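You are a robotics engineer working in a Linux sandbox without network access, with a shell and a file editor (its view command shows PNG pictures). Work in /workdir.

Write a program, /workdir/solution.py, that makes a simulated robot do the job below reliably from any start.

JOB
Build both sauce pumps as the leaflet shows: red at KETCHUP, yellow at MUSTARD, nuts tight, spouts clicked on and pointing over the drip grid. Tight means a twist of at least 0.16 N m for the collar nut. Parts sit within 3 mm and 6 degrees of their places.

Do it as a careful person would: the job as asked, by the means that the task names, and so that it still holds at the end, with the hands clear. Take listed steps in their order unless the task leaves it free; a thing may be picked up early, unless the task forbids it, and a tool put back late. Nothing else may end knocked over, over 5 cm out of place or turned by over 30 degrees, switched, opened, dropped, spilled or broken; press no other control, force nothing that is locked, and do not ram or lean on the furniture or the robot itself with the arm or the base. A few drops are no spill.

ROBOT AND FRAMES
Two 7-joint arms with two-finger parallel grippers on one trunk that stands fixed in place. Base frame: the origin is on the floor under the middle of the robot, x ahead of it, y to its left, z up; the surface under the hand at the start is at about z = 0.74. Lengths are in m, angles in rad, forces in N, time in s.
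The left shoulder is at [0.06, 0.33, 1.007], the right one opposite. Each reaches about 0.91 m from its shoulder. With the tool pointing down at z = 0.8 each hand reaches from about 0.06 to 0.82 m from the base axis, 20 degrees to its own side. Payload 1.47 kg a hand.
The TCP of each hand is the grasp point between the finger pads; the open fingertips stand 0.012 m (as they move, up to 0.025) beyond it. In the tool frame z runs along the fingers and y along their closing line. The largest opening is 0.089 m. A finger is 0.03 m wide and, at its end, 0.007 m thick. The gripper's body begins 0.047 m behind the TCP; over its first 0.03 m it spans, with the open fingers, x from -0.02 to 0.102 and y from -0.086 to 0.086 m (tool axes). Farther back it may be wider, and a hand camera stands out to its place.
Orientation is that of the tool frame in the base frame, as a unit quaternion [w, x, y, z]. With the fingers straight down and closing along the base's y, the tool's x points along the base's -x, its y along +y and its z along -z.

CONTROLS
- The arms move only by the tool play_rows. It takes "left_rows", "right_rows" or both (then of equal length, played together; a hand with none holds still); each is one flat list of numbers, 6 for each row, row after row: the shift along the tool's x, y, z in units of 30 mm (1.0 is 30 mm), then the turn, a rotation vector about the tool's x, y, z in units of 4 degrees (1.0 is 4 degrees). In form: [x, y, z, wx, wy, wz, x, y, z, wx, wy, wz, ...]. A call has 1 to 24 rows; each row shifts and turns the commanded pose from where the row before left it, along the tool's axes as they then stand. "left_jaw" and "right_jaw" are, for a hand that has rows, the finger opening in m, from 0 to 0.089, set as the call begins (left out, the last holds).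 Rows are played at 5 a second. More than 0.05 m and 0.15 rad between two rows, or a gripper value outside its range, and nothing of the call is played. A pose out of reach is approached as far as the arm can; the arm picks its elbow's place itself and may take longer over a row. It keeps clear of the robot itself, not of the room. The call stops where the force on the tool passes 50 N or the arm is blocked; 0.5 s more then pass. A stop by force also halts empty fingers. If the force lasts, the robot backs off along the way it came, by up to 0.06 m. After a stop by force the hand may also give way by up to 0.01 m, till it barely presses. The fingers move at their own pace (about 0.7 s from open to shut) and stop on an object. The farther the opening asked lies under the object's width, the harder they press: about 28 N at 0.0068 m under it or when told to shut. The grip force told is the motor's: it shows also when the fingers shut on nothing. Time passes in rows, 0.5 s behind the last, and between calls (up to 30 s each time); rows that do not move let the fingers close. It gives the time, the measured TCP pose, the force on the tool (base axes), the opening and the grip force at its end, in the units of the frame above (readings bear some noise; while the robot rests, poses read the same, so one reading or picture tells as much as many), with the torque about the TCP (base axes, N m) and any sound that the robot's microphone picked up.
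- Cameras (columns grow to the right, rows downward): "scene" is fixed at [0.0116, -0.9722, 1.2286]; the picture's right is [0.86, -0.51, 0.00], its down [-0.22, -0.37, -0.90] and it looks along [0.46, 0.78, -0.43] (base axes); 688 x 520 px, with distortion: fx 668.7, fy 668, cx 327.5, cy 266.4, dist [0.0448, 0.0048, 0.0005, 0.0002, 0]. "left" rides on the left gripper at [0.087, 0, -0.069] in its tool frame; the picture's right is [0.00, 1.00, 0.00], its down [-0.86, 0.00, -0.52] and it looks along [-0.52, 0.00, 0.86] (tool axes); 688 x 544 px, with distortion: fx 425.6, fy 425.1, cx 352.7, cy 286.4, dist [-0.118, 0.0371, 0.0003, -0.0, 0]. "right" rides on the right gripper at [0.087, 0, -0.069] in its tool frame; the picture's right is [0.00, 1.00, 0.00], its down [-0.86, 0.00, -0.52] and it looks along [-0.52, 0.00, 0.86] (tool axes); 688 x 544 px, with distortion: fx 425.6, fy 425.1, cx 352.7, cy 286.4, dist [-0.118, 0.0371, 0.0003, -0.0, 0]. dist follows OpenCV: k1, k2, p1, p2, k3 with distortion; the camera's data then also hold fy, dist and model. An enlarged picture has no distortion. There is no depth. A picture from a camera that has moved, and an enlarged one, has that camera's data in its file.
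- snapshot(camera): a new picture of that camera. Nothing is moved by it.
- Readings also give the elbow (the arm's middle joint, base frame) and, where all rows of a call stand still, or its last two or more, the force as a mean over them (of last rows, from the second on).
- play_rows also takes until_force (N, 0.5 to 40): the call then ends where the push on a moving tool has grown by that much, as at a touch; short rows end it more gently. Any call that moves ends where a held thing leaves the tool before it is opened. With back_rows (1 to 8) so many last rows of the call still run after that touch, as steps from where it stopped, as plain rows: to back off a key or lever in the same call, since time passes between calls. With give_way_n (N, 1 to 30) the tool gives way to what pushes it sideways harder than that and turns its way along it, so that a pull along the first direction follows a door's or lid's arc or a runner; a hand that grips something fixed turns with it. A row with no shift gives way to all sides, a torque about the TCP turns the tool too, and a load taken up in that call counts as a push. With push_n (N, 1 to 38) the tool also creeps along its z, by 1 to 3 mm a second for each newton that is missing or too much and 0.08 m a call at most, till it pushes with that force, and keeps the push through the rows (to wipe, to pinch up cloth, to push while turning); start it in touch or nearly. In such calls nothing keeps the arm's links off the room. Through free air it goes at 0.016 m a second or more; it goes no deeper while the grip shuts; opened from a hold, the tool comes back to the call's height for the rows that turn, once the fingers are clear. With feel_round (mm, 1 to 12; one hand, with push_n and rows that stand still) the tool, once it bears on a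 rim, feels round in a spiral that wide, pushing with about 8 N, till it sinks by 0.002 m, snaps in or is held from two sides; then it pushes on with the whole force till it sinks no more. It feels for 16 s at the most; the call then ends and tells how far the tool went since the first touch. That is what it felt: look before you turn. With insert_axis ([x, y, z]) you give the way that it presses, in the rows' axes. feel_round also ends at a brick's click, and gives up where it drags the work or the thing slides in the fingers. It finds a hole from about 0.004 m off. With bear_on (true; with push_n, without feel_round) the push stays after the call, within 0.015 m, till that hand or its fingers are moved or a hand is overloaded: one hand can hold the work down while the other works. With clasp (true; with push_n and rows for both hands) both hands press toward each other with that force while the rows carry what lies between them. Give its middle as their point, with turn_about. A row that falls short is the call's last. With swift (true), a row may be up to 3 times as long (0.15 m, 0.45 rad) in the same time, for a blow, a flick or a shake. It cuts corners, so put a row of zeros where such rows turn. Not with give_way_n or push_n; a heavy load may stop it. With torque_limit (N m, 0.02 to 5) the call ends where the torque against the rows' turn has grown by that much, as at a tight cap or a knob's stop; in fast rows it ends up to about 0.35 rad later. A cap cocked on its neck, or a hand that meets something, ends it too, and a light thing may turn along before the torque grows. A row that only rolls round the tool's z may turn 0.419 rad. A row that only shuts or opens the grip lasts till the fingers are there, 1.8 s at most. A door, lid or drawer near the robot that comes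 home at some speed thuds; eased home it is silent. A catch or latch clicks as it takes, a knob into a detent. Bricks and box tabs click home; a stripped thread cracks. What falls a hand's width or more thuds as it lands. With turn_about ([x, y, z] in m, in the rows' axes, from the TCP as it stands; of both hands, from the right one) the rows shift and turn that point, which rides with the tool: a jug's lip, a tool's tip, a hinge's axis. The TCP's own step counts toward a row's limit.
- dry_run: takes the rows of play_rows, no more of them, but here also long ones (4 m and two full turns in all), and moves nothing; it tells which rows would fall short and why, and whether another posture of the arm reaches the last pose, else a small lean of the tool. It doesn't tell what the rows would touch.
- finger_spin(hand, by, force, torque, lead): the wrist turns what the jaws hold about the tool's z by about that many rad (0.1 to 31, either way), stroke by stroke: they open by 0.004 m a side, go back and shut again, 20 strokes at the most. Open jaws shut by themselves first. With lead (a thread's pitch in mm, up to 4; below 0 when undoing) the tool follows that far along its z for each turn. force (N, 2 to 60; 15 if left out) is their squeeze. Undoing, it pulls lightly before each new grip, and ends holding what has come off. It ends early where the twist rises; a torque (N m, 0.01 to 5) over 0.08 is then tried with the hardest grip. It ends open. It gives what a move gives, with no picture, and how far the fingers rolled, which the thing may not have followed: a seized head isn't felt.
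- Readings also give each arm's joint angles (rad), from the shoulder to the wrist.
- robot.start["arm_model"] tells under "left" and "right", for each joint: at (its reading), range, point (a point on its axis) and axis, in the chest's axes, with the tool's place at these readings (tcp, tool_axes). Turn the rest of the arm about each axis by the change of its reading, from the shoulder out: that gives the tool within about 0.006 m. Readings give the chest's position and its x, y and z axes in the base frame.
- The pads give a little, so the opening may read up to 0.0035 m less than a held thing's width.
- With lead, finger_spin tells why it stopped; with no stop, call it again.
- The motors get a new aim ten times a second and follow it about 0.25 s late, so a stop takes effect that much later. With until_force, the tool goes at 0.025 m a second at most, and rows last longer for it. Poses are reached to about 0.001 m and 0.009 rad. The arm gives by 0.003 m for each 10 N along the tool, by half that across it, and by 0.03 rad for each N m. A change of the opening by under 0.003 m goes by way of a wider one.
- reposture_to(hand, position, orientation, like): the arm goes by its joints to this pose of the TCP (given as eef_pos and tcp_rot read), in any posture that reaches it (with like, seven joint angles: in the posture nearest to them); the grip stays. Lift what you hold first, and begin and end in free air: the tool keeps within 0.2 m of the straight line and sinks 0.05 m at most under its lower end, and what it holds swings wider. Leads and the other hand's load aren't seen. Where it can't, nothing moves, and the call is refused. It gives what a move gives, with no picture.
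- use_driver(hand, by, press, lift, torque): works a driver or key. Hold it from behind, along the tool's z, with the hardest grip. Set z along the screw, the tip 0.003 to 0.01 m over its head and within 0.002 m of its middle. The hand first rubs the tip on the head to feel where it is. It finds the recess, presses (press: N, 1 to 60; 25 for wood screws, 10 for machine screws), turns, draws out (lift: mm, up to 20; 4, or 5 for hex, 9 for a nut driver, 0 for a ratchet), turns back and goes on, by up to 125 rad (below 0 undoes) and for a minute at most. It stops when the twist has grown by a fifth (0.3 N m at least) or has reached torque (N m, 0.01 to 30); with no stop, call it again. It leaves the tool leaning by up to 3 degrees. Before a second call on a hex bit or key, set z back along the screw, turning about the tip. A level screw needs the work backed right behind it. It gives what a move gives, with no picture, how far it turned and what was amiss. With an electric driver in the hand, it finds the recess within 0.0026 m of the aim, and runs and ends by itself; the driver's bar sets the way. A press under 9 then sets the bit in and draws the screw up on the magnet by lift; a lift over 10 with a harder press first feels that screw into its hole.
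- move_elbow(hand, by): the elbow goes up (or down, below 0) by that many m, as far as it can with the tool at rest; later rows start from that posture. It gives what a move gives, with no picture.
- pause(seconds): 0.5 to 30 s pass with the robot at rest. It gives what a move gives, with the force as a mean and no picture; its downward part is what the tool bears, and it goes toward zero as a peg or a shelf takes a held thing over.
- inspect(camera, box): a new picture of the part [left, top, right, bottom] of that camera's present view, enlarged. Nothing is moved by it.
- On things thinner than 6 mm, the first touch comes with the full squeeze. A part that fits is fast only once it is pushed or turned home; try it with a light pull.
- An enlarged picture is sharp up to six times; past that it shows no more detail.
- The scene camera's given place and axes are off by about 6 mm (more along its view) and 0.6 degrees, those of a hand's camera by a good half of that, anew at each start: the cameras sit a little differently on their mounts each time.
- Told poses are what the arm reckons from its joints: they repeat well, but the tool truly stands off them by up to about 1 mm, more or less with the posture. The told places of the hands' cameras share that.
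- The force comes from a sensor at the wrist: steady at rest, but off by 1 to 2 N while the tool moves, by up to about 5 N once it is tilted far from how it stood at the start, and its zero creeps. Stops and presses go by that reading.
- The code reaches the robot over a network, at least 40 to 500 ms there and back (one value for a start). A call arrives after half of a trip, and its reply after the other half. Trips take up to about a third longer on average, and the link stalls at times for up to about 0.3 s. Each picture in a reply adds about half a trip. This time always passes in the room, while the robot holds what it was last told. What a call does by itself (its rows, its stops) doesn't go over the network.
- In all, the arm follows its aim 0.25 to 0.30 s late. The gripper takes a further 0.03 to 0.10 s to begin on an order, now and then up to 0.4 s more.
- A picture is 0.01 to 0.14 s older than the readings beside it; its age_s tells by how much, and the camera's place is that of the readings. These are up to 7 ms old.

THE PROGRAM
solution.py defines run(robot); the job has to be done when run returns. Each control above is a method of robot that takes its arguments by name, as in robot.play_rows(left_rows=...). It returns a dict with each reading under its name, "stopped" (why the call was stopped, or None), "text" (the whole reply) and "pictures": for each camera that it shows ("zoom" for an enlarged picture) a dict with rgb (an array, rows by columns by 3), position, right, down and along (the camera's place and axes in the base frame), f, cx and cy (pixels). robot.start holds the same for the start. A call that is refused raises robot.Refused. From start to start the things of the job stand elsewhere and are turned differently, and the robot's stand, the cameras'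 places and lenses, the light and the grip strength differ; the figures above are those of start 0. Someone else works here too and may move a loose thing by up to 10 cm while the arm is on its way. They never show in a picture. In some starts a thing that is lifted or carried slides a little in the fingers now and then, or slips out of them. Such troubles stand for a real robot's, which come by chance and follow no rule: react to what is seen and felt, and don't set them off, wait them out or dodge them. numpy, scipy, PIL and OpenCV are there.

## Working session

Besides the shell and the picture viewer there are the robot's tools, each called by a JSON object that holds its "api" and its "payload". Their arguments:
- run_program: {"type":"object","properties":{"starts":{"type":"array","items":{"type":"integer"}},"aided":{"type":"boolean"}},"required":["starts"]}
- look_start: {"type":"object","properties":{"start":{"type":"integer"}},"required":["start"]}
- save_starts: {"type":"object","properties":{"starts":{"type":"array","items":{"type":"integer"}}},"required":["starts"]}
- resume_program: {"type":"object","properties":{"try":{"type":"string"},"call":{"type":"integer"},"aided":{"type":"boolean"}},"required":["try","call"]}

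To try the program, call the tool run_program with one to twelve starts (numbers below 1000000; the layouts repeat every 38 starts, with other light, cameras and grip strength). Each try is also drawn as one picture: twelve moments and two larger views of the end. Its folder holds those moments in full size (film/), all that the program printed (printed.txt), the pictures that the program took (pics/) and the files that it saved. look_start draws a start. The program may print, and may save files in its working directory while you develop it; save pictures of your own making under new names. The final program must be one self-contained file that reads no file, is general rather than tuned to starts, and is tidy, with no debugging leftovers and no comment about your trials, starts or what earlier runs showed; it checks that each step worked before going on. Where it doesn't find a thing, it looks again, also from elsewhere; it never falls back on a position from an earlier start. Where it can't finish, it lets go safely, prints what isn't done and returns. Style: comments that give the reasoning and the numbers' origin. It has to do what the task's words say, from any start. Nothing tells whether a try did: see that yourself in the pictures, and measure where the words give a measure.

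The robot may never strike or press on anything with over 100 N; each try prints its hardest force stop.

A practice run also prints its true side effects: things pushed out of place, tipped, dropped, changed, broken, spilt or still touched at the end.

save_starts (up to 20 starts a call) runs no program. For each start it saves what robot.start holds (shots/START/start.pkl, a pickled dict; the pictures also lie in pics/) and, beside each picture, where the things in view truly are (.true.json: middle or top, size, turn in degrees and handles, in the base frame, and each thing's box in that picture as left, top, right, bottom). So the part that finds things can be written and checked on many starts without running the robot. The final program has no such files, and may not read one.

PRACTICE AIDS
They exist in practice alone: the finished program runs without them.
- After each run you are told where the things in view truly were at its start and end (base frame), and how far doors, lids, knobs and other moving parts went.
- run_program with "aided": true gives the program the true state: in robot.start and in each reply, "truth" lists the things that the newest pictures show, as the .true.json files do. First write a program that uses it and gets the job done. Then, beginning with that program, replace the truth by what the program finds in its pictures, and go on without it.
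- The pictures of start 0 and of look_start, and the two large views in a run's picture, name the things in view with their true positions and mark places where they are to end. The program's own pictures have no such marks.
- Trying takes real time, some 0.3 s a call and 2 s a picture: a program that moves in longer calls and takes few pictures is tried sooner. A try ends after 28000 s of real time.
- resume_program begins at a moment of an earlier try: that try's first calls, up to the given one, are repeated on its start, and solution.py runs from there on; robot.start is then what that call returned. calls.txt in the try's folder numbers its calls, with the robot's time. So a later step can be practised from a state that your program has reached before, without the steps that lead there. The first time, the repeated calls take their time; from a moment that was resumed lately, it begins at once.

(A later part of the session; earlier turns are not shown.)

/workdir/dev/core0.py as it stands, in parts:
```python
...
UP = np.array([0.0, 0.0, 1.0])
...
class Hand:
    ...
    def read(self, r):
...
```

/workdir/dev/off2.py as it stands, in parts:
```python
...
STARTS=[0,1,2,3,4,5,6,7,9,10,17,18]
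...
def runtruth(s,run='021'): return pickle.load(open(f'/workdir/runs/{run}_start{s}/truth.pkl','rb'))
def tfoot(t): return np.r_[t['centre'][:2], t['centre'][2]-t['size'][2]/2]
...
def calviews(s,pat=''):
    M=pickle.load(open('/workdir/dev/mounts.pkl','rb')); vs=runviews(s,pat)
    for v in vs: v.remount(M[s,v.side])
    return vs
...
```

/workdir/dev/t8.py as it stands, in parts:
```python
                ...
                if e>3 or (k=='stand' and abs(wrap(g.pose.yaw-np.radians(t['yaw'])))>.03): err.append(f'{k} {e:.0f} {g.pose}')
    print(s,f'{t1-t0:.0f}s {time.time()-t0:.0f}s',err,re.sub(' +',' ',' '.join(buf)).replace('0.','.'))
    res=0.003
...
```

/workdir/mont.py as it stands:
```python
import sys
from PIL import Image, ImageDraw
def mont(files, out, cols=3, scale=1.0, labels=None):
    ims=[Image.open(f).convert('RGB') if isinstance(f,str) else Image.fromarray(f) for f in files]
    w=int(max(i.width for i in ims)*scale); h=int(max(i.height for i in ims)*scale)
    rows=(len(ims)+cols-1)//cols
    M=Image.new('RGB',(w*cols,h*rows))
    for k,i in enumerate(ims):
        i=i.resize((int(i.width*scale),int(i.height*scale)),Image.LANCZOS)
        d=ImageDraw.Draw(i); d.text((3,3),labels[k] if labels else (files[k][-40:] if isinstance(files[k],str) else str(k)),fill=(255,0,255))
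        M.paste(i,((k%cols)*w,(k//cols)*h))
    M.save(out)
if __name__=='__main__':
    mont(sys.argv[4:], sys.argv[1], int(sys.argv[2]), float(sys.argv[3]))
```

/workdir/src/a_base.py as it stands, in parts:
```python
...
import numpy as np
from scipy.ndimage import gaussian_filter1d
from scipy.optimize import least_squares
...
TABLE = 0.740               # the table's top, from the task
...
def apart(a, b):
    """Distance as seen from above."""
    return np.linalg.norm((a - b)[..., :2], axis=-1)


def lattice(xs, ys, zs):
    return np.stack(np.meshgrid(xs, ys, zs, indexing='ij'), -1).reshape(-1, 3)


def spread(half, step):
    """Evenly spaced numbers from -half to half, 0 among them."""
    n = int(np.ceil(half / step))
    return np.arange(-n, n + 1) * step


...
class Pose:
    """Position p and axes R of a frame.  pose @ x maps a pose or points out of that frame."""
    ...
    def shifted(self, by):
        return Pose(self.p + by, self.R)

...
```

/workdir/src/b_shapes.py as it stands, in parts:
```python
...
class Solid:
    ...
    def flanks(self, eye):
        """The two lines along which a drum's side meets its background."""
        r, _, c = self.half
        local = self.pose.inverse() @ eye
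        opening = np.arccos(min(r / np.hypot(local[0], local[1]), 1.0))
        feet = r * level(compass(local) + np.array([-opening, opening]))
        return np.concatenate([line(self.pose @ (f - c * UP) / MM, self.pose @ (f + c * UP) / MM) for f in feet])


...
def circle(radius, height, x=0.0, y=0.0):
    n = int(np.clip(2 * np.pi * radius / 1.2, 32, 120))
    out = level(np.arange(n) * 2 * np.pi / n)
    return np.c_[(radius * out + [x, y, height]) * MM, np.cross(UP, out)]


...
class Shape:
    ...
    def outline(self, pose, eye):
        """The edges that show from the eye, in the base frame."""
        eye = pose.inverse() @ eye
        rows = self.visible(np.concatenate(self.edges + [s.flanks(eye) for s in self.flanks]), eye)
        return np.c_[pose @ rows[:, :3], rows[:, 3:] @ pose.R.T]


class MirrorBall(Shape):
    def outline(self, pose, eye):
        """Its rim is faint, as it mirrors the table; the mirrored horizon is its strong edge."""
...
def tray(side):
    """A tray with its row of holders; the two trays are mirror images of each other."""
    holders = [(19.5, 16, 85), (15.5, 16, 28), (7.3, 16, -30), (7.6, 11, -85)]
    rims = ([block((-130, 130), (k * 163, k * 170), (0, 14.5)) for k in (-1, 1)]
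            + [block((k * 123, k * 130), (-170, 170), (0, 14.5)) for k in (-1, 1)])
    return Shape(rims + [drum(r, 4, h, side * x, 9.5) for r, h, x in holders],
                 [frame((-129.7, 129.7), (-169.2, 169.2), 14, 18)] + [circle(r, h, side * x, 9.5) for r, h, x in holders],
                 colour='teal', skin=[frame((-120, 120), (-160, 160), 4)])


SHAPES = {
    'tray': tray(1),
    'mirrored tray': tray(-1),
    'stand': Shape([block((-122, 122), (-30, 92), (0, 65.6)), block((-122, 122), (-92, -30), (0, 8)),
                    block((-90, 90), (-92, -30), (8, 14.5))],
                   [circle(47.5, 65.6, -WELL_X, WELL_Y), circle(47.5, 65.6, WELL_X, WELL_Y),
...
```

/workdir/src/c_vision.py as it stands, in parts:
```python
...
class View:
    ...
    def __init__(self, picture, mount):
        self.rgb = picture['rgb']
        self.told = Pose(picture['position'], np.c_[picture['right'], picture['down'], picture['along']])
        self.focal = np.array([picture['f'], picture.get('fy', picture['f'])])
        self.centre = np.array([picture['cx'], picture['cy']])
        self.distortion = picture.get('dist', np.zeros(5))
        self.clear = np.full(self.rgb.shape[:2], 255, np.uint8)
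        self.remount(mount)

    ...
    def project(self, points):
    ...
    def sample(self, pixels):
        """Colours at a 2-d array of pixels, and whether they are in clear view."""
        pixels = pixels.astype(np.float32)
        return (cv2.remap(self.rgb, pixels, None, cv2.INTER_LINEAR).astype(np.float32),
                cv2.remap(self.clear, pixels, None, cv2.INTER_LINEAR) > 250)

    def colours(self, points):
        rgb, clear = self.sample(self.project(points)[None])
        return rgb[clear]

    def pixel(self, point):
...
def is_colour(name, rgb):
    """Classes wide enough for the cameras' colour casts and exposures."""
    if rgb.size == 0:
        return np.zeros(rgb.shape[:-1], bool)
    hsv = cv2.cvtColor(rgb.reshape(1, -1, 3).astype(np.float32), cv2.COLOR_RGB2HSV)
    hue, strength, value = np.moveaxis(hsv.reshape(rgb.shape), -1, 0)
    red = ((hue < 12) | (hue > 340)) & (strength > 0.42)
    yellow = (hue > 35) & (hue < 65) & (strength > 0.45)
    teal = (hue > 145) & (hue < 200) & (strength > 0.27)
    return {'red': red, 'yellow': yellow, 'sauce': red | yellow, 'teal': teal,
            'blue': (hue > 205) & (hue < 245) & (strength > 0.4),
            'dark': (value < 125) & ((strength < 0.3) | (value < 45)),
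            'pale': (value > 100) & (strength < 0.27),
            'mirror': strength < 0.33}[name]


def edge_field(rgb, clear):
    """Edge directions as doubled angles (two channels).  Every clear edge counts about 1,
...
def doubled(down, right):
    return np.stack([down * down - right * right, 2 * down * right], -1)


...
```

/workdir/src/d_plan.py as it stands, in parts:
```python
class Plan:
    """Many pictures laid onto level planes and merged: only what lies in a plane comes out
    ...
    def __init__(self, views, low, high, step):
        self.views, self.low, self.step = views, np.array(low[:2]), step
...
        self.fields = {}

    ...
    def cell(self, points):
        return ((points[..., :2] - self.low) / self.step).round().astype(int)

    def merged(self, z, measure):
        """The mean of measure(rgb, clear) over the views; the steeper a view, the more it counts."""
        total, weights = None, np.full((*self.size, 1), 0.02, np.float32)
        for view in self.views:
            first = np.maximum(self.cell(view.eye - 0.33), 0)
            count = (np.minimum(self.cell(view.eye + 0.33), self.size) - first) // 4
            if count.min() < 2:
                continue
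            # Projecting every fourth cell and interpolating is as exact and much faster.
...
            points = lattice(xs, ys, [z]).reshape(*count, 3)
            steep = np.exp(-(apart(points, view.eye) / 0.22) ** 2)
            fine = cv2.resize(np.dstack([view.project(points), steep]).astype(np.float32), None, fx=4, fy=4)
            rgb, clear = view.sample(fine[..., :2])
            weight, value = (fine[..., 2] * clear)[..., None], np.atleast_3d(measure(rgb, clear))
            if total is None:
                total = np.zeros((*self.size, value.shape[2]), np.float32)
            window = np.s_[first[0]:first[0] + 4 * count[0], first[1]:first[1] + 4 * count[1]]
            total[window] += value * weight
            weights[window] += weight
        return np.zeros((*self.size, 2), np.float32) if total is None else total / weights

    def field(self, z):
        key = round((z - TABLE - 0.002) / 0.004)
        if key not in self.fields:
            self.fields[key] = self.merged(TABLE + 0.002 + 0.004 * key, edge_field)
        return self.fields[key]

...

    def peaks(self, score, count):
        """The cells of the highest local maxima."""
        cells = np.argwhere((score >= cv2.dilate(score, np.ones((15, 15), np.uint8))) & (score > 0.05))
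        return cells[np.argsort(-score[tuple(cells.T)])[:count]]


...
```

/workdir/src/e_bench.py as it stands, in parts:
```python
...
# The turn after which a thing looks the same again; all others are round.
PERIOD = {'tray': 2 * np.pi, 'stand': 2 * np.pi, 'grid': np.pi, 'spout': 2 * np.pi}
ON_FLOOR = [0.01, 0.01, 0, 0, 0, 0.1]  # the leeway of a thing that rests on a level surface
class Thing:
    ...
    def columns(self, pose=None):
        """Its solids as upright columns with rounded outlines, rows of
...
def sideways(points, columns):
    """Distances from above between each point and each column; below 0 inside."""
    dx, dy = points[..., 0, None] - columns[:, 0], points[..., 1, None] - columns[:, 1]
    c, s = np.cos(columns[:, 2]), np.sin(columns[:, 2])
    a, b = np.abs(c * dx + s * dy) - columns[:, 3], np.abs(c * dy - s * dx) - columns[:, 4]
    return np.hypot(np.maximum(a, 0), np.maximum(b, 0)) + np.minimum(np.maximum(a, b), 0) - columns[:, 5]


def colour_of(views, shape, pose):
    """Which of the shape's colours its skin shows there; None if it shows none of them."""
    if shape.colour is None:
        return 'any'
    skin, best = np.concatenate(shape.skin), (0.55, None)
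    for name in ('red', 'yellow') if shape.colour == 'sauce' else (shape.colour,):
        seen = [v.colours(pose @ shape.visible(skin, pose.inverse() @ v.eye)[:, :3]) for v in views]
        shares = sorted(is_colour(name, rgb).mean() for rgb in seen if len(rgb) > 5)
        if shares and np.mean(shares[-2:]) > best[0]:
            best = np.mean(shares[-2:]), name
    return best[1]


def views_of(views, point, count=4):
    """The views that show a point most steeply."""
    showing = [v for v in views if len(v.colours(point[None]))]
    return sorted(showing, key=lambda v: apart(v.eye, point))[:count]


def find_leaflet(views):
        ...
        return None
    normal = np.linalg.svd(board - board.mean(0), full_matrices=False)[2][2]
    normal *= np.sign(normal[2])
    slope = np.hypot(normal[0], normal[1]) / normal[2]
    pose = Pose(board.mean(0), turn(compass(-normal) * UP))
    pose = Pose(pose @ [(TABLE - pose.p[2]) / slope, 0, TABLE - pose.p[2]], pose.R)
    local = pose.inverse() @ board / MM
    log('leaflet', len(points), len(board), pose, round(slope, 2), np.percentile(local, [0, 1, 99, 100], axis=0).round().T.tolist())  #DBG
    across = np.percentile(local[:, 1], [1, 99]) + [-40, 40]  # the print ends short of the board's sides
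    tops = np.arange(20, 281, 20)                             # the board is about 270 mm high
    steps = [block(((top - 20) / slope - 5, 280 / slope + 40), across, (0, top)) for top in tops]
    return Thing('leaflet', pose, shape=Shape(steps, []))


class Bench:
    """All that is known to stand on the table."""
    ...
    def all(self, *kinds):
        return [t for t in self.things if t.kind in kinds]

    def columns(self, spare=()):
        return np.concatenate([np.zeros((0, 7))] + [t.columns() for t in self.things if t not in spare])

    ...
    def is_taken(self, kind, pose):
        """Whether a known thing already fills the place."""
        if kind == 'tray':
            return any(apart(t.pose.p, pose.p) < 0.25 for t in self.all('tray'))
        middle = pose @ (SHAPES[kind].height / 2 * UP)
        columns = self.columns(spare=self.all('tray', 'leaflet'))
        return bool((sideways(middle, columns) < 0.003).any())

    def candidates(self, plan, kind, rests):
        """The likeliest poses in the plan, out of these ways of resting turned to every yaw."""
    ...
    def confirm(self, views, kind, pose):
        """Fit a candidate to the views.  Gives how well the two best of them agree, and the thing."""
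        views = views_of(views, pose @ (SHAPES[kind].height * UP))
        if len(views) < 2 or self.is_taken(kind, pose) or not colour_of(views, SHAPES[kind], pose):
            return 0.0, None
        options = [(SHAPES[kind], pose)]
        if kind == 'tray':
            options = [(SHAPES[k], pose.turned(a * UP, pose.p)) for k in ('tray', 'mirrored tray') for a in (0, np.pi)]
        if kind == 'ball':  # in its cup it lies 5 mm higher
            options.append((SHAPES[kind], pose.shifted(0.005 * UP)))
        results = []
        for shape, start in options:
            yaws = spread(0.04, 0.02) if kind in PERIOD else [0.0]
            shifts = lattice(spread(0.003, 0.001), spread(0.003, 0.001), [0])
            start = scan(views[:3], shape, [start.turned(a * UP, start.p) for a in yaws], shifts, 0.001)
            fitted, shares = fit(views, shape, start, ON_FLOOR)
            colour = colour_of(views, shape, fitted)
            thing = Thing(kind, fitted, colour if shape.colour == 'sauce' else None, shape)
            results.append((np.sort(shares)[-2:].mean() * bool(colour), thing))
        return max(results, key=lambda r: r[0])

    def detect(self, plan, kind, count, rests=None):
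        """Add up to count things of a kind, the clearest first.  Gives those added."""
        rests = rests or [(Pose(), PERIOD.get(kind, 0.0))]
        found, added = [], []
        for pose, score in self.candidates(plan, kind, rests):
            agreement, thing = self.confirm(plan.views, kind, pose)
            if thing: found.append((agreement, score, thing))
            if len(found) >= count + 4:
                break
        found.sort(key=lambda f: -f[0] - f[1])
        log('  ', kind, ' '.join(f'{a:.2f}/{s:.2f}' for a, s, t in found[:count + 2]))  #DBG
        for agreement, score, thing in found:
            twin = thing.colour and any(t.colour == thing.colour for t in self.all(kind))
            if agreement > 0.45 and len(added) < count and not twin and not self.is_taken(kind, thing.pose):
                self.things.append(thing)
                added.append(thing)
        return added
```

View /workdir/v/m1.png

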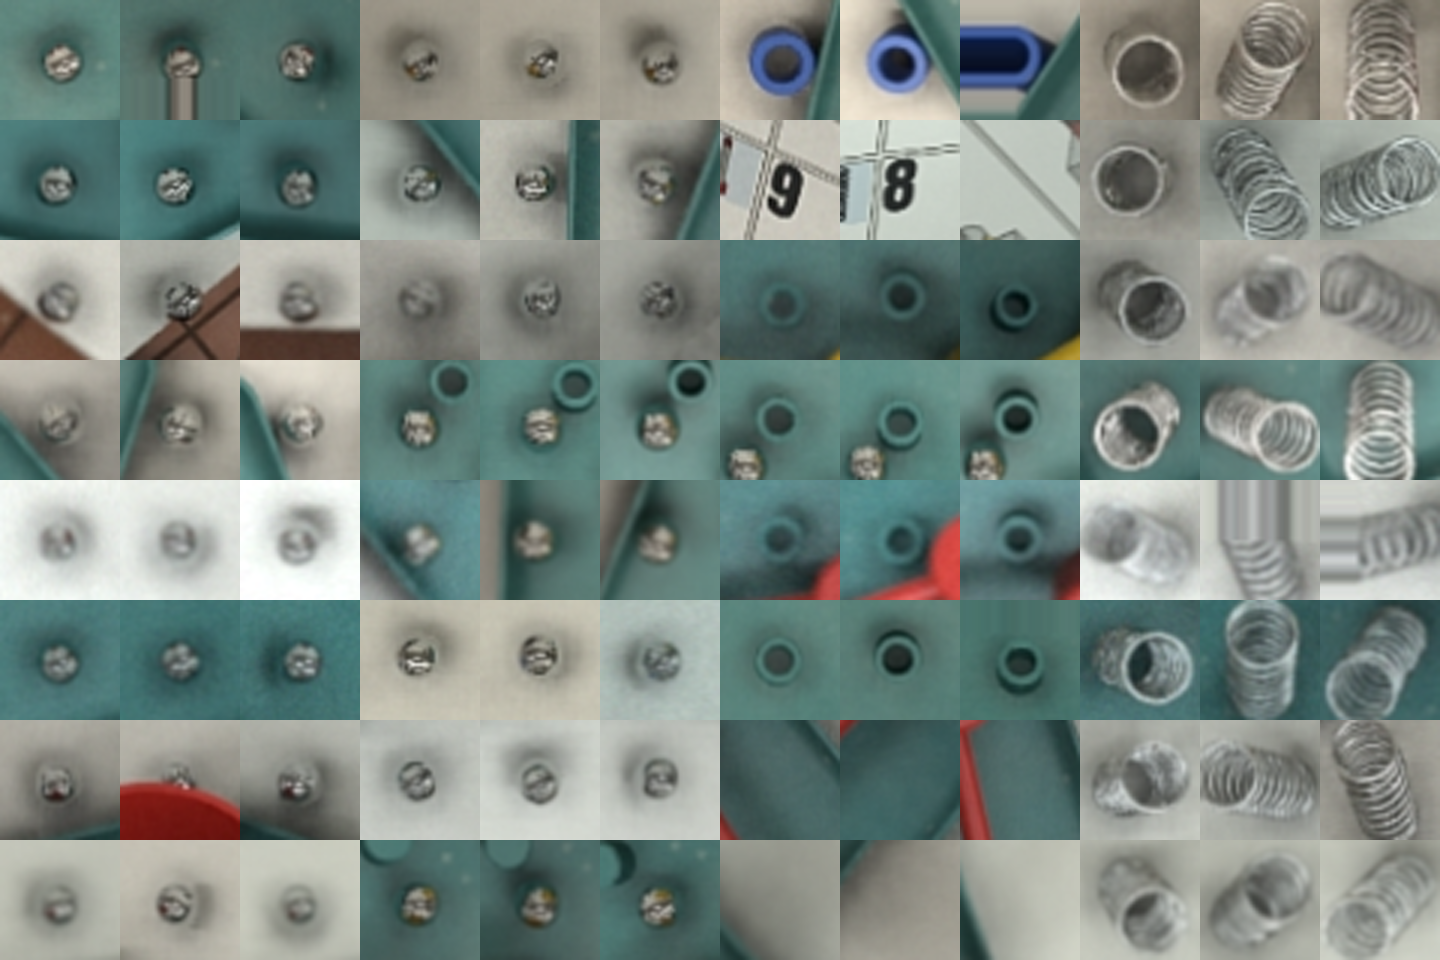

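```bash
cd /workdir && python3 - <<'E'
s=open('src/c_vision.py').read()
s=s.replace('''        self.rgb = picture['rgb']
''','''        self.rgb = picture['rgb']
        # The table and the steel are grey, so their tint is the camera's colour cast.
        coarse = self.rgb[::8, ::8].reshape(-1, 3).astype(np.float32)
        grey = coarse[is_colour('pale', coarse) & (coarse.max(1) < 250)]
        self.balance = np.median(grey.mean(1, keepdims=True) / grey, axis=0) if len(grey) > 200 else 1.0
''')
s=s.replace("        return rgb[clear]\n","        return rgb[clear] * self.balance\n")
s=s.replace("""'mirror': strength < 0.33}""","""'mirror': (value > 60) & (strength < 0.45) & ~((hue > 130) & (hue < 210) & (strength > 0.14))}""")
open('src/c_vision.py','w').write(s)
s=open('src/b_shapes.py').read()
s=s.replace("opening = np.arccos(min(r / np.hypot(local[0], local[1]), 1.0))","opening = np.arccos(r / max(np.hypot(local[0], local[1]), r))")
open('src/b_shapes.py','w').write(s)
s=open('src/e_bench.py').read()
s=s.replace("PERIOD = {'tray': 2 * np.pi,","PERIOD = {'tray': np.pi,")
s=s.replace('''def colour_of(views, shape, pose):''','''def colour_of(views, shape, pose, share=0.5):''').replace("np.concatenate(shape.skin), (0.55, None)","np.concatenate(shape.skin), (share, None)")
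s=s.replace("or not colour_of(views, SHAPES[kind], pose):","or not colour_of(views, SHAPES[kind], pose, 0.25):")
s=s.replace('''        columns = self.columns(spare=self.all('tray', 'leaflet'))
        return bool((sideways(middle, columns) < 0.003).any())''','''        return bool((sideways(middle, self.columns(spare=self.all('tray'))) < 0).any())''')
s=s.replace('''    across = np.percentile(local[:, 1], [1, 99]) + [-40, 40]  # the print ends short of the board's sides''','''    across = np.percentile(local[:, 1], [1, 99]) + [-25, 25]  # the print ends short of the board's sides''')
s=s.replace('''        if kind == 'ball':  # in its cup it lies 5 mm higher
            options.append((SHAPES[kind], pose.shifted(0.005 * UP)))''','''        if kind == 'ball' and (sideways(pose.p, self.columns()) < -0.003).any():  # on its cup, 5 mm higher
            options = [(SHAPES[kind], pose.shifted(0.005 * UP))]''')
s=s.replace("if len(found) >= count + 4:","if len(found) >= count + 3:")
open('src/e_bench.py','w').write(s)
E
python3 -m cProfile -s cumtime dev/t8.py 0 2>&1 | cut -c1-700 | grep -v "^$" | head -22 | cut -c1-600
```

```text
0 2s 64s [] leaflet 265 223 [71.7 27.3 74.0 y-8.3 t.0] 1.72 [[12.0, 15.0, 117.0, 12.0], [-233.0, -212.0, 15.0, 151.0], [2.0, 24.0, 201.0, 203.0]] tray .74/.64 .40/.37 .43/.35 .31/.32 stand .92/.69 .52/.39 .29/.33 grid .87/.62 .67/.58 .20/.30 jar .98/.84 .73/.86 lid .97/.85 .91/.86 .33/.28 .35/.24 spout .84/.90 .62/.89 .34/.41 .00/.36 nut .97/.79 .92/.83 .52/.44 .48/.44 plunger .91/.71 .68/.74 .00/.23 ring .96/.78 .75/.83 cylinder .82/.72 .73/.71 .23/.33 .21/.31 spring .85/.69 .91/.53 .47/.43 .29/.56 ball .92/.62 .74/.44 .61/.37 .47/.38
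         2779255 function calls (2753659 primitive calls) in 67.018 seconds
   Ordered by: cumulative time
   ncalls  tottime  percall  cumtime  percall filename:lineno(function)
    547/1    0.015    0.000   67.019   67.019 {built-in method builtins.exec}
        1    0.118    0.118   67.019   67.019 t8.py:1(<module>)
       12    0.003    0.000   62.339    5.195 e_bench.py:164(detect)
      246    0.449    0.002   52.176    0.212 e_bench.py:126(candidates)
      317    0.770    0.002   51.592    0.163 d_plan.py:45(score)
     1464   45.751    0.031   45.751    0.031 {filter2D}
      234    0.038    0.000   10.096    0.043 e_bench.py:143(confirm)
       64    0.199    0.003    4.981    0.078 c_vision.py:149(fit)
     1464    0.011    0.000    4.413    0.003 d_plan.py:39(field)
       18    0.710    0.039    4.368    0.243 d_plan.py:17(merged)
       64    0.136    0.002    3.752    0.059 c_vision.py:114(scan)
      451    0.526    0.001    3.717    0.008 c_vision.py:100(edge_field)
     1871    0.059    0.000    2.704    0.001 b_shapes.py:90(outline)
     1085    0.701    0.001    2.532    0.002 c_vision.py:132(find_edges)
     2648    0.092    0.000    2.502    0.001 b_shapes.py:87(visible)
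    10326    0.466    0.000    2.329    0.000 b_shapes.py:17(hides)
       73    0.006    0.000    2.189    0.030 __init__.py:1(<module>)
     7827    0.067    0.000    2.103    0.000 c_vision.py:63(sample)
```

```bash
cd /workdir && python3 - <<'E'
s=open('src/d_plan.py').read()
a=s.index('    def field(self, z):'); b=s.index('    def peaks(')
s=s[:a]+'''    def spectrum(self, layer):
        """The Fourier transform of the merged edges in one of the planes, 4 mm apart."""
        if layer not in self.spectra:
            self.spectra[layer] = fft2(self.merged(TABLE + 0.002 + 0.004 * layer))
        return self.spectra[layer]

    def score(self, shape, pose):
        """For every cell, how well the shape's outline from above fits there, in that pose."""
        edges = shape.outline(pose, pose.p + 0.45 * UP)
        edges = edges[np.abs(edges[:, 5]) < 0.7]
        cells = ((edges[:, :2] - pose.p[:2]) / self.step).round().astype(int)
        normals = doubled(edges[:, 4], -edges[:, 3]) @ [1, 1j]
        layers, total = ((edges[:, 2] - TABLE - 0.002) / 0.004).round(), 0
        for layer in np.unique(layers):
            template = np.zeros(self.size, np.complex64)
            np.add.at(template, tuple(cells[layers == layer].T), normals[layers == layer])
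            total = total + self.spectrum(layer) * fft2(template).conj()
        return ifft2(total).real / len(edges)

'''+s[b:]
a=s.index('    def merged(self'); b=s.index('    def spectrum(')
s=s[:a]+'''    def merged(self, z):
        """The views' mean edge field in a plane; the steeper a view, the more it counts."""
        total, weights = np.zeros(self.size, np.complex64), np.full(self.size, 0.02, np.float32)
        for view in self.views:
            first = np.maximum(self.cell(view.eye - 0.33), 0)
            count = (np.minimum(self.cell(view.eye + 0.33), self.size) - first) // 4
            if count.min() < 2:
                continue
            # Projecting every fourth cell and interpolating is as exact and much faster.
            xs, ys = (self.low[k] + (first[k] + 1.5 + 4 * np.arange(count[k])) * self.step for k in (0, 1))
            points = lattice(xs, ys, [z]).reshape(*count, 3)
            steep = np.exp(-(apart(points, view.eye) / 0.22) ** 2)
            fine = cv2.resize(np.dstack([view.project(points), steep]).astype(np.float32), None, fx=4, fy=4)
            rgb, clear = view.sample(fine[..., :2])
            window = np.s_[first[0]:first[0] + 4 * count[0], first[1]:first[1] + 4 * count[1]]
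            total[window] += edge_field(rgb, clear).view(np.complex64)[..., 0] * fine[..., 2] * clear
            weights[window] += fine[..., 2] * clear
        return total / weights

'''+s[b:]
s=s.replace('''        self.size = ((np.array(high[:2]) - self.low) / self.step).astype(int)
        self.fields = {}''','''        self.size = [cv2.getOptimalDFTSize(int(n)) for n in (np.array(high[:2]) - self.low) / step]
        self.spectra = {}''')
open('src/d_plan.py','w').write(s)
s=open('src/a_base.py').read()
s=s.replace("from scipy.ndimage","from scipy.fft import fft2, ifft2\nfrom scipy.ndimage")
open('src/a_base.py','w').write(s)
E
cat > dev/t10.py <<'E'
exec(open('/workdir/dev/off2.py').read())
for s in STARTS:
    T=runtruth(s); vs=calviews(s,'survey'); out=[]
    for name,off in (('red-tip',[-0.03,-0.03,0]),('yellow-tip',[0.03,0.03,0])):
        p=tfoot([t for t in T if name in t['name']][0])+off
        for v in views_of(vs,p,2):
            c=v.colours(p+lattice(spread(.006,.002),spread(.006,.002),[0])); h=np.median(cv2.cvtColor(c[None].astype(np.float32),cv2.COLOR_RGB2HSV)[0],0); out.append(f'{h[0]:.0f}/{h[1]:.2f}/{h[2]:.0f}')
    print(s,*out,np.round(v.balance,2))
E
python3 dev/t10.py
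```

```text
0 183/0.29/137 185/0.27/121 184/0.35/115 184/0.34/120 [0.95 0.98 1.07]
1 184/0.27/128 186/0.27/129 186/0.36/140 185/0.37/155 [1.03 0.98 0.99]
2 186/0.28/136 183/0.32/130 184/0.36/117 183/0.37/124 [0.98 0.98 1.04]
3 184/0.31/111 187/0.28/122 185/0.35/110 185/0.35/115 [0.98 0.99 1.04]
4 186/0.31/149 187/0.29/153 186/0.35/157 187/0.34/162 [1.03 0.98 0.99]
5 185/0.29/154 182/0.30/122 185/0.32/143 184/0.34/132 [0.96 0.98 1.07]
6 185/0.29/117 184/0.30/114 184/0.38/123 186/0.34/139 [0.99 0.98 1.03]
7 186/0.27/150 185/0.27/135 185/0.35/133 186/0.34/143 [0.95 0.98 1.08]
9 188/0.29/168 183/0.30/161 186/0.35/131 187/0.34/122 [1.   0.99 1.  ]
10 184/0.29/122 186/0.27/129 185/0.34/131 184/0.35/149 [0.97 0.98 1.06]
17 183/0.29/118 186/0.29/108 184/0.35/126 185/0.35/122 [0.96 0.98 1.07]
18 184/0.29/117 187/0.28/122 185/0.35/121 185/0.35/109 [0.97 0.98 1.06]
```

```bash
cd /workdir && python3 - <<'E'
s=open('src/c_vision.py').read()
s=s.replace("teal = (hue > 145) & (hue < 200) & (strength > 0.27)","teal = (hue > 145) & (hue < 205) & (strength > 0.18)")
s=s.replace("'pale': (value > 100) & (strength < 0.27),","'pale': (value > 100) & (strength < 0.25) & ~teal,")
s=s.replace("""& ~((hue > 130) & (hue < 210) & (strength > 0.14))}""","""& ~teal}""")
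open('src/c_vision.py','w').write(s)
s=open('dev/t8.py').read()
s=s.replace("""re.sub(' +',' ',' '.join(buf)).replace('0.','.'))""","""len(B.all('tray')),re.sub(' +',' ',' '.join(b for b in buf if re.search('tray|cyl|spring|ball',b))).replace('0.','.'))""")
open('dev/t8.py','w').write(s)
E
(python3 dev/t8.py 0 1 2 3 4 5 > v/o1.txt 2>&1 &  python3 dev/t8.py 6 7 9 10 17 18 > v/o2.txt 2>&1; wait); cat v/o1.txt v/o2.txt | cut -c1-400; python3 mont.py v/m1.png 4 0.9 v/det{0,1,2,3,4,5,6,7,9,10,17,18}.png
```

```text
0 2s 28s [] 2  tray .74/.64 .75/.44 .40/.37 .43/.35 cylinder .82/.72 .73/.71 .27/.30 .23/.33 spring .85/.69 .91/.53 .47/.43 .29/.56 ball .92/.62 .74/.44 .61/.37 .47/.38
1 2s 26s [] 2  tray .81/.64 .70/.49 .50/.35 .37/.37 cylinder .74/.77 .64/.72 .54/.36 .00/.32 spring .84/.56 .67/.53 .52/.65 .45/.44 ball .67/.52 .73/.46 .54/.45 .44/.48
2 2s 28s ['ball 322 [274.2 -119.5 740.0 y2.2 t0.0]'] 2  tray .68/.63 .78/.46 .40/.39 .30/.33 cylinder .76/.73 .71/.74 .29/.33 .18/.29 spring .88/.67 .85/.55 .52/.60 .38/.44 ball .89/.66 .51/.38 .33/.40 .00/.48
3 2s 27s ['ball 136 [274.8 -121.0 740.0 y2.0 t0.0]'] 1  tray .74/.62 .45/.39 .29/.30 .26/.31 cylinder .72/.82 .63/.68 .00/.28 spring .78/.55 .82/.45 .44/.39 .39/.40 ball .77/.51 .52/.44 .47/.46 .36/.48
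4 2s 25s [] 2  tray .71/.65 .74/.45 .32/.33 .00/.32 cylinder .68/.67 .65/.70 .32/.32 .26/.29 spring .77/.62 .84/.48 .46/.44 .37/.41 ball .88/.52 .72/.42 .59/.42 .46/.42
5 2s 24s ['ball 330 [271.9 -122.5 740.0 y0.1 t0.0]'] 2  tray .76/.61 .78/.42 .44/.32 .26/.31 cylinder .74/.84 .65/.87 .23/.29 .17/.31 spring .84/.60 .82/.60 .52/.66 .39/.40 ball .76/.60 .58/.41 .49/.44 .50/.42
6 2s 28s ['ball 412 [272.2 -124.3 740.0 y1.4 t0.0]'] 1  tray .82/.63 .29/.30 .25/.29 .00/.45 cylinder .79/.73 .59/.86 .22/.43 .27/.37 spring .77/.51 .83/.45 .55/.63 .42/.46 ball .74/.62 .49/.44 .39/.41 .39/.38
7 2s 26s ['spring 20 [590.8 525.1 740.0 y0.0 t0.0]'] 2  tray .70/.46 .52/.62 .34/.39 .39/.34 cylinder .54/.85 .60/.77 .32/.28 .00/.33 spring .66/.57 .52/.62 .35/.41 .37/.37 ball .77/.58 .63/.55 .38/.55 .27/.46
9 2s 29s ['cylinder 3 [734.7 -388.1 740.0 y-0.0 t0.0]'] 2  tray .75/.53 .76/.45 .00/.35 .00/.31 cylinder .68/.86 .68/.77 .29/.32 .21/.29 spring .79/.60 .85/.52 .46/.62 .36/.56 ball .74/.49 .68/.42 .47/.45 .41/.45
10 2s 27s [] 2  tray .57/.65 .71/.45 .44/.31 .00/.39 cylinder .72/.72 .59/.73 .42/.33 .32/.30 spring .83/.52 .71/.61 .48/.42 .38/.49 ball .66/.65 .74/.55 .52/.46 .54/.42
17 2s 23s ['MISSING jar'] 2  tray .72/.57 .70/.44 .48/.33 .40/.32 cylinder .71/.73 .64/.77 .26/.31 .23/.28 spring .80/.59 .78/.57 .41/.52 .50/.40 ball .86/.57 .70/.49 .49/.38 .39/.43
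18 1s 26s ['ball 3 [801.9 99.7 740.0 y-3.3 t0.0]'] 2  tray .63/.63 .74/.40 .00/.34 .00/.31 cylinder .70/.67 .60/.76 .19/.29 .18/.27 spring .86/.53 .74/.50 .40/.42 .37/.40 ball .80/.53 .68/.52 .39/.48 .36/.42
```

View /workdir/v/m1.png

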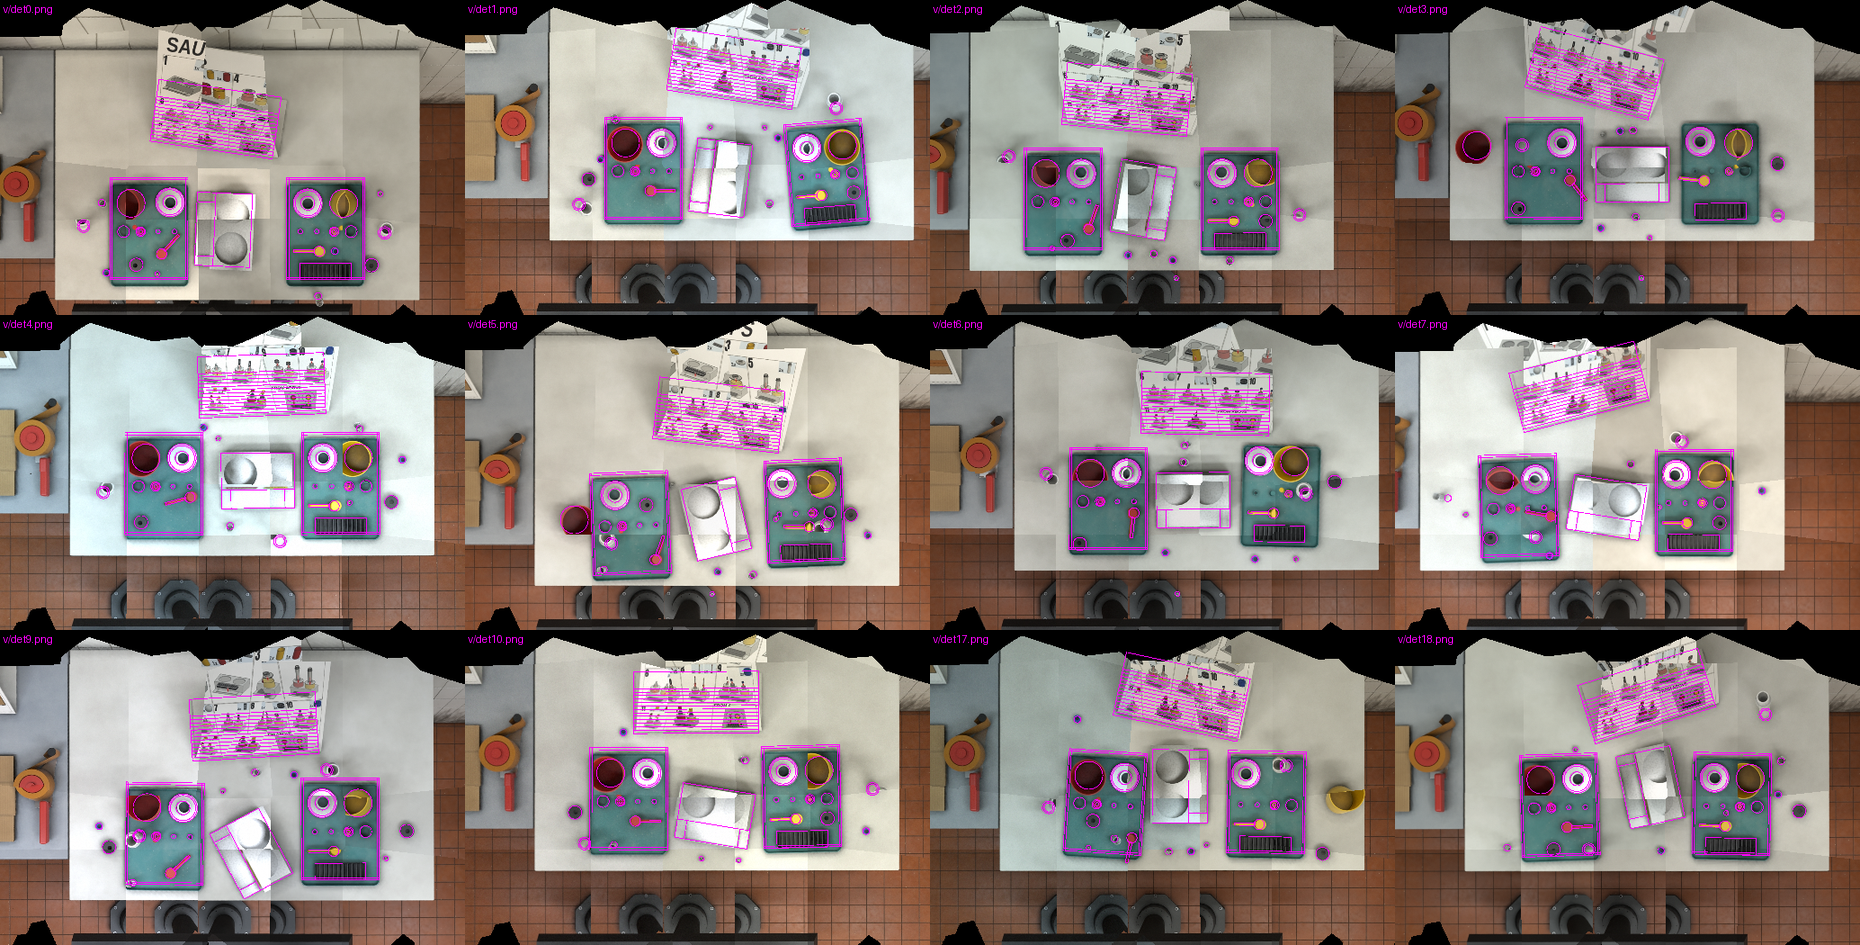

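```bash
cd /workdir && python3 - <<'E'
s=open('src/b_shapes.py').read()
s=s.replace("+ [circle(r, h, side * x, 9.5) for r, h, x in holders],","+ [circle(r, h, side * x, 9.5)[::3] for r, h, x in holders],")
open('src/b_shapes.py','w').write(s)
E
cat > dev/t10.py <<'E'
exec(open('/workdir/dev/off2.py').read())
for s in (2,3,5,6,17):
    T=runtruth(s); vs=calviews(s,'survey'); B=Bench(); lo,hi=(0.15,-0.85),(1.05,0.68); fine=Plan(vs,lo,hi,0.0012)
    k='ball' if s!=17 else 'jar'
    C=list(B.candidates(fine,k,[(Pose(),0)]))
    for t in T:
        if k in t['name']:
            p=tfoot(t); i=int(np.argmin([apart(c.p,p) for c,_ in C])); S=SHAPES[k]; g=views_of(vs,p+S.height*UP)
            hs=[np.median(cv2.cvtColor(v.colours(Pose(p)@S.skin[0][:,:3])[None].astype(np.float32),cv2.COLOR_RGB2HSV)[0],0) for v in g]
            a,th=B.confirm(vs,k,Pose(p))
            print(s,p,'rank',i,round(apart(C[i][0].p,p)*1e3),round(C[i][1],2),round(a,2),[f'{h[0]:.0f}/{h[1]:.2f}/{h[2]:.0f}' for h in hs])
E
python3 dev/t10.py
```

```text
2 [0.374 0.292 0.744] rank 2 2 0.66 0.89 ['180/0.05/102', '267/0.02/155', '185/0.02/107', '212/0.02/123']
2 [ 0.588 -0.192  0.74 ] rank 33 3 0.31 0.71 ['82/0.04/93', '126/0.02/131', '151/0.03/114', '74/0.03/98']
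3 [ 0.408 -0.148  0.74 ] rank 4 0 0.51 0.77 ['185/0.02/142', '58/0.03/93', '248/0.02/120', '94/0.02/115']
3 [0.753 0.008 0.74 ] rank 19 1 0.35 0.69 ['173/0.01/122', '176/0.02/127', '86/0.01/108', '59/0.02/102']
5 [0.636 0.011 0.74 ] rank 14 109 0.39 0.61 ['118/0.01/132', '200/0.03/130', '92/0.01/160', '136/0.04/82']
5 [ 0.524 -0.336  0.744] rank 2 3 0.6 0.74 ['178/0.05/127', '181/0.11/125', '46/0.04/136', '140/0.12/117']
6 [0.758 0.137 0.74 ] rank 31 174 0.34 0.65 ['192/0.02/120', '57/0.02/124', '111/0.02/122', '128/0.01/121']
6 [ 0.388 -0.52   0.74 ] rank 2 0 0.62 0.73 ['215/0.01/131', '225/0.01/121', '134/0.01/141']
17 [0.717 0.172 0.744] rank 1 1 0.89 0.97 ['2/0.57/144', '2/0.65/158', '358/0.54/148', '2/0.66/139']
17 [ 0.634 -0.665  0.74 ] rank 0 2 0.92 0.0 ['46/0.69/196']
```

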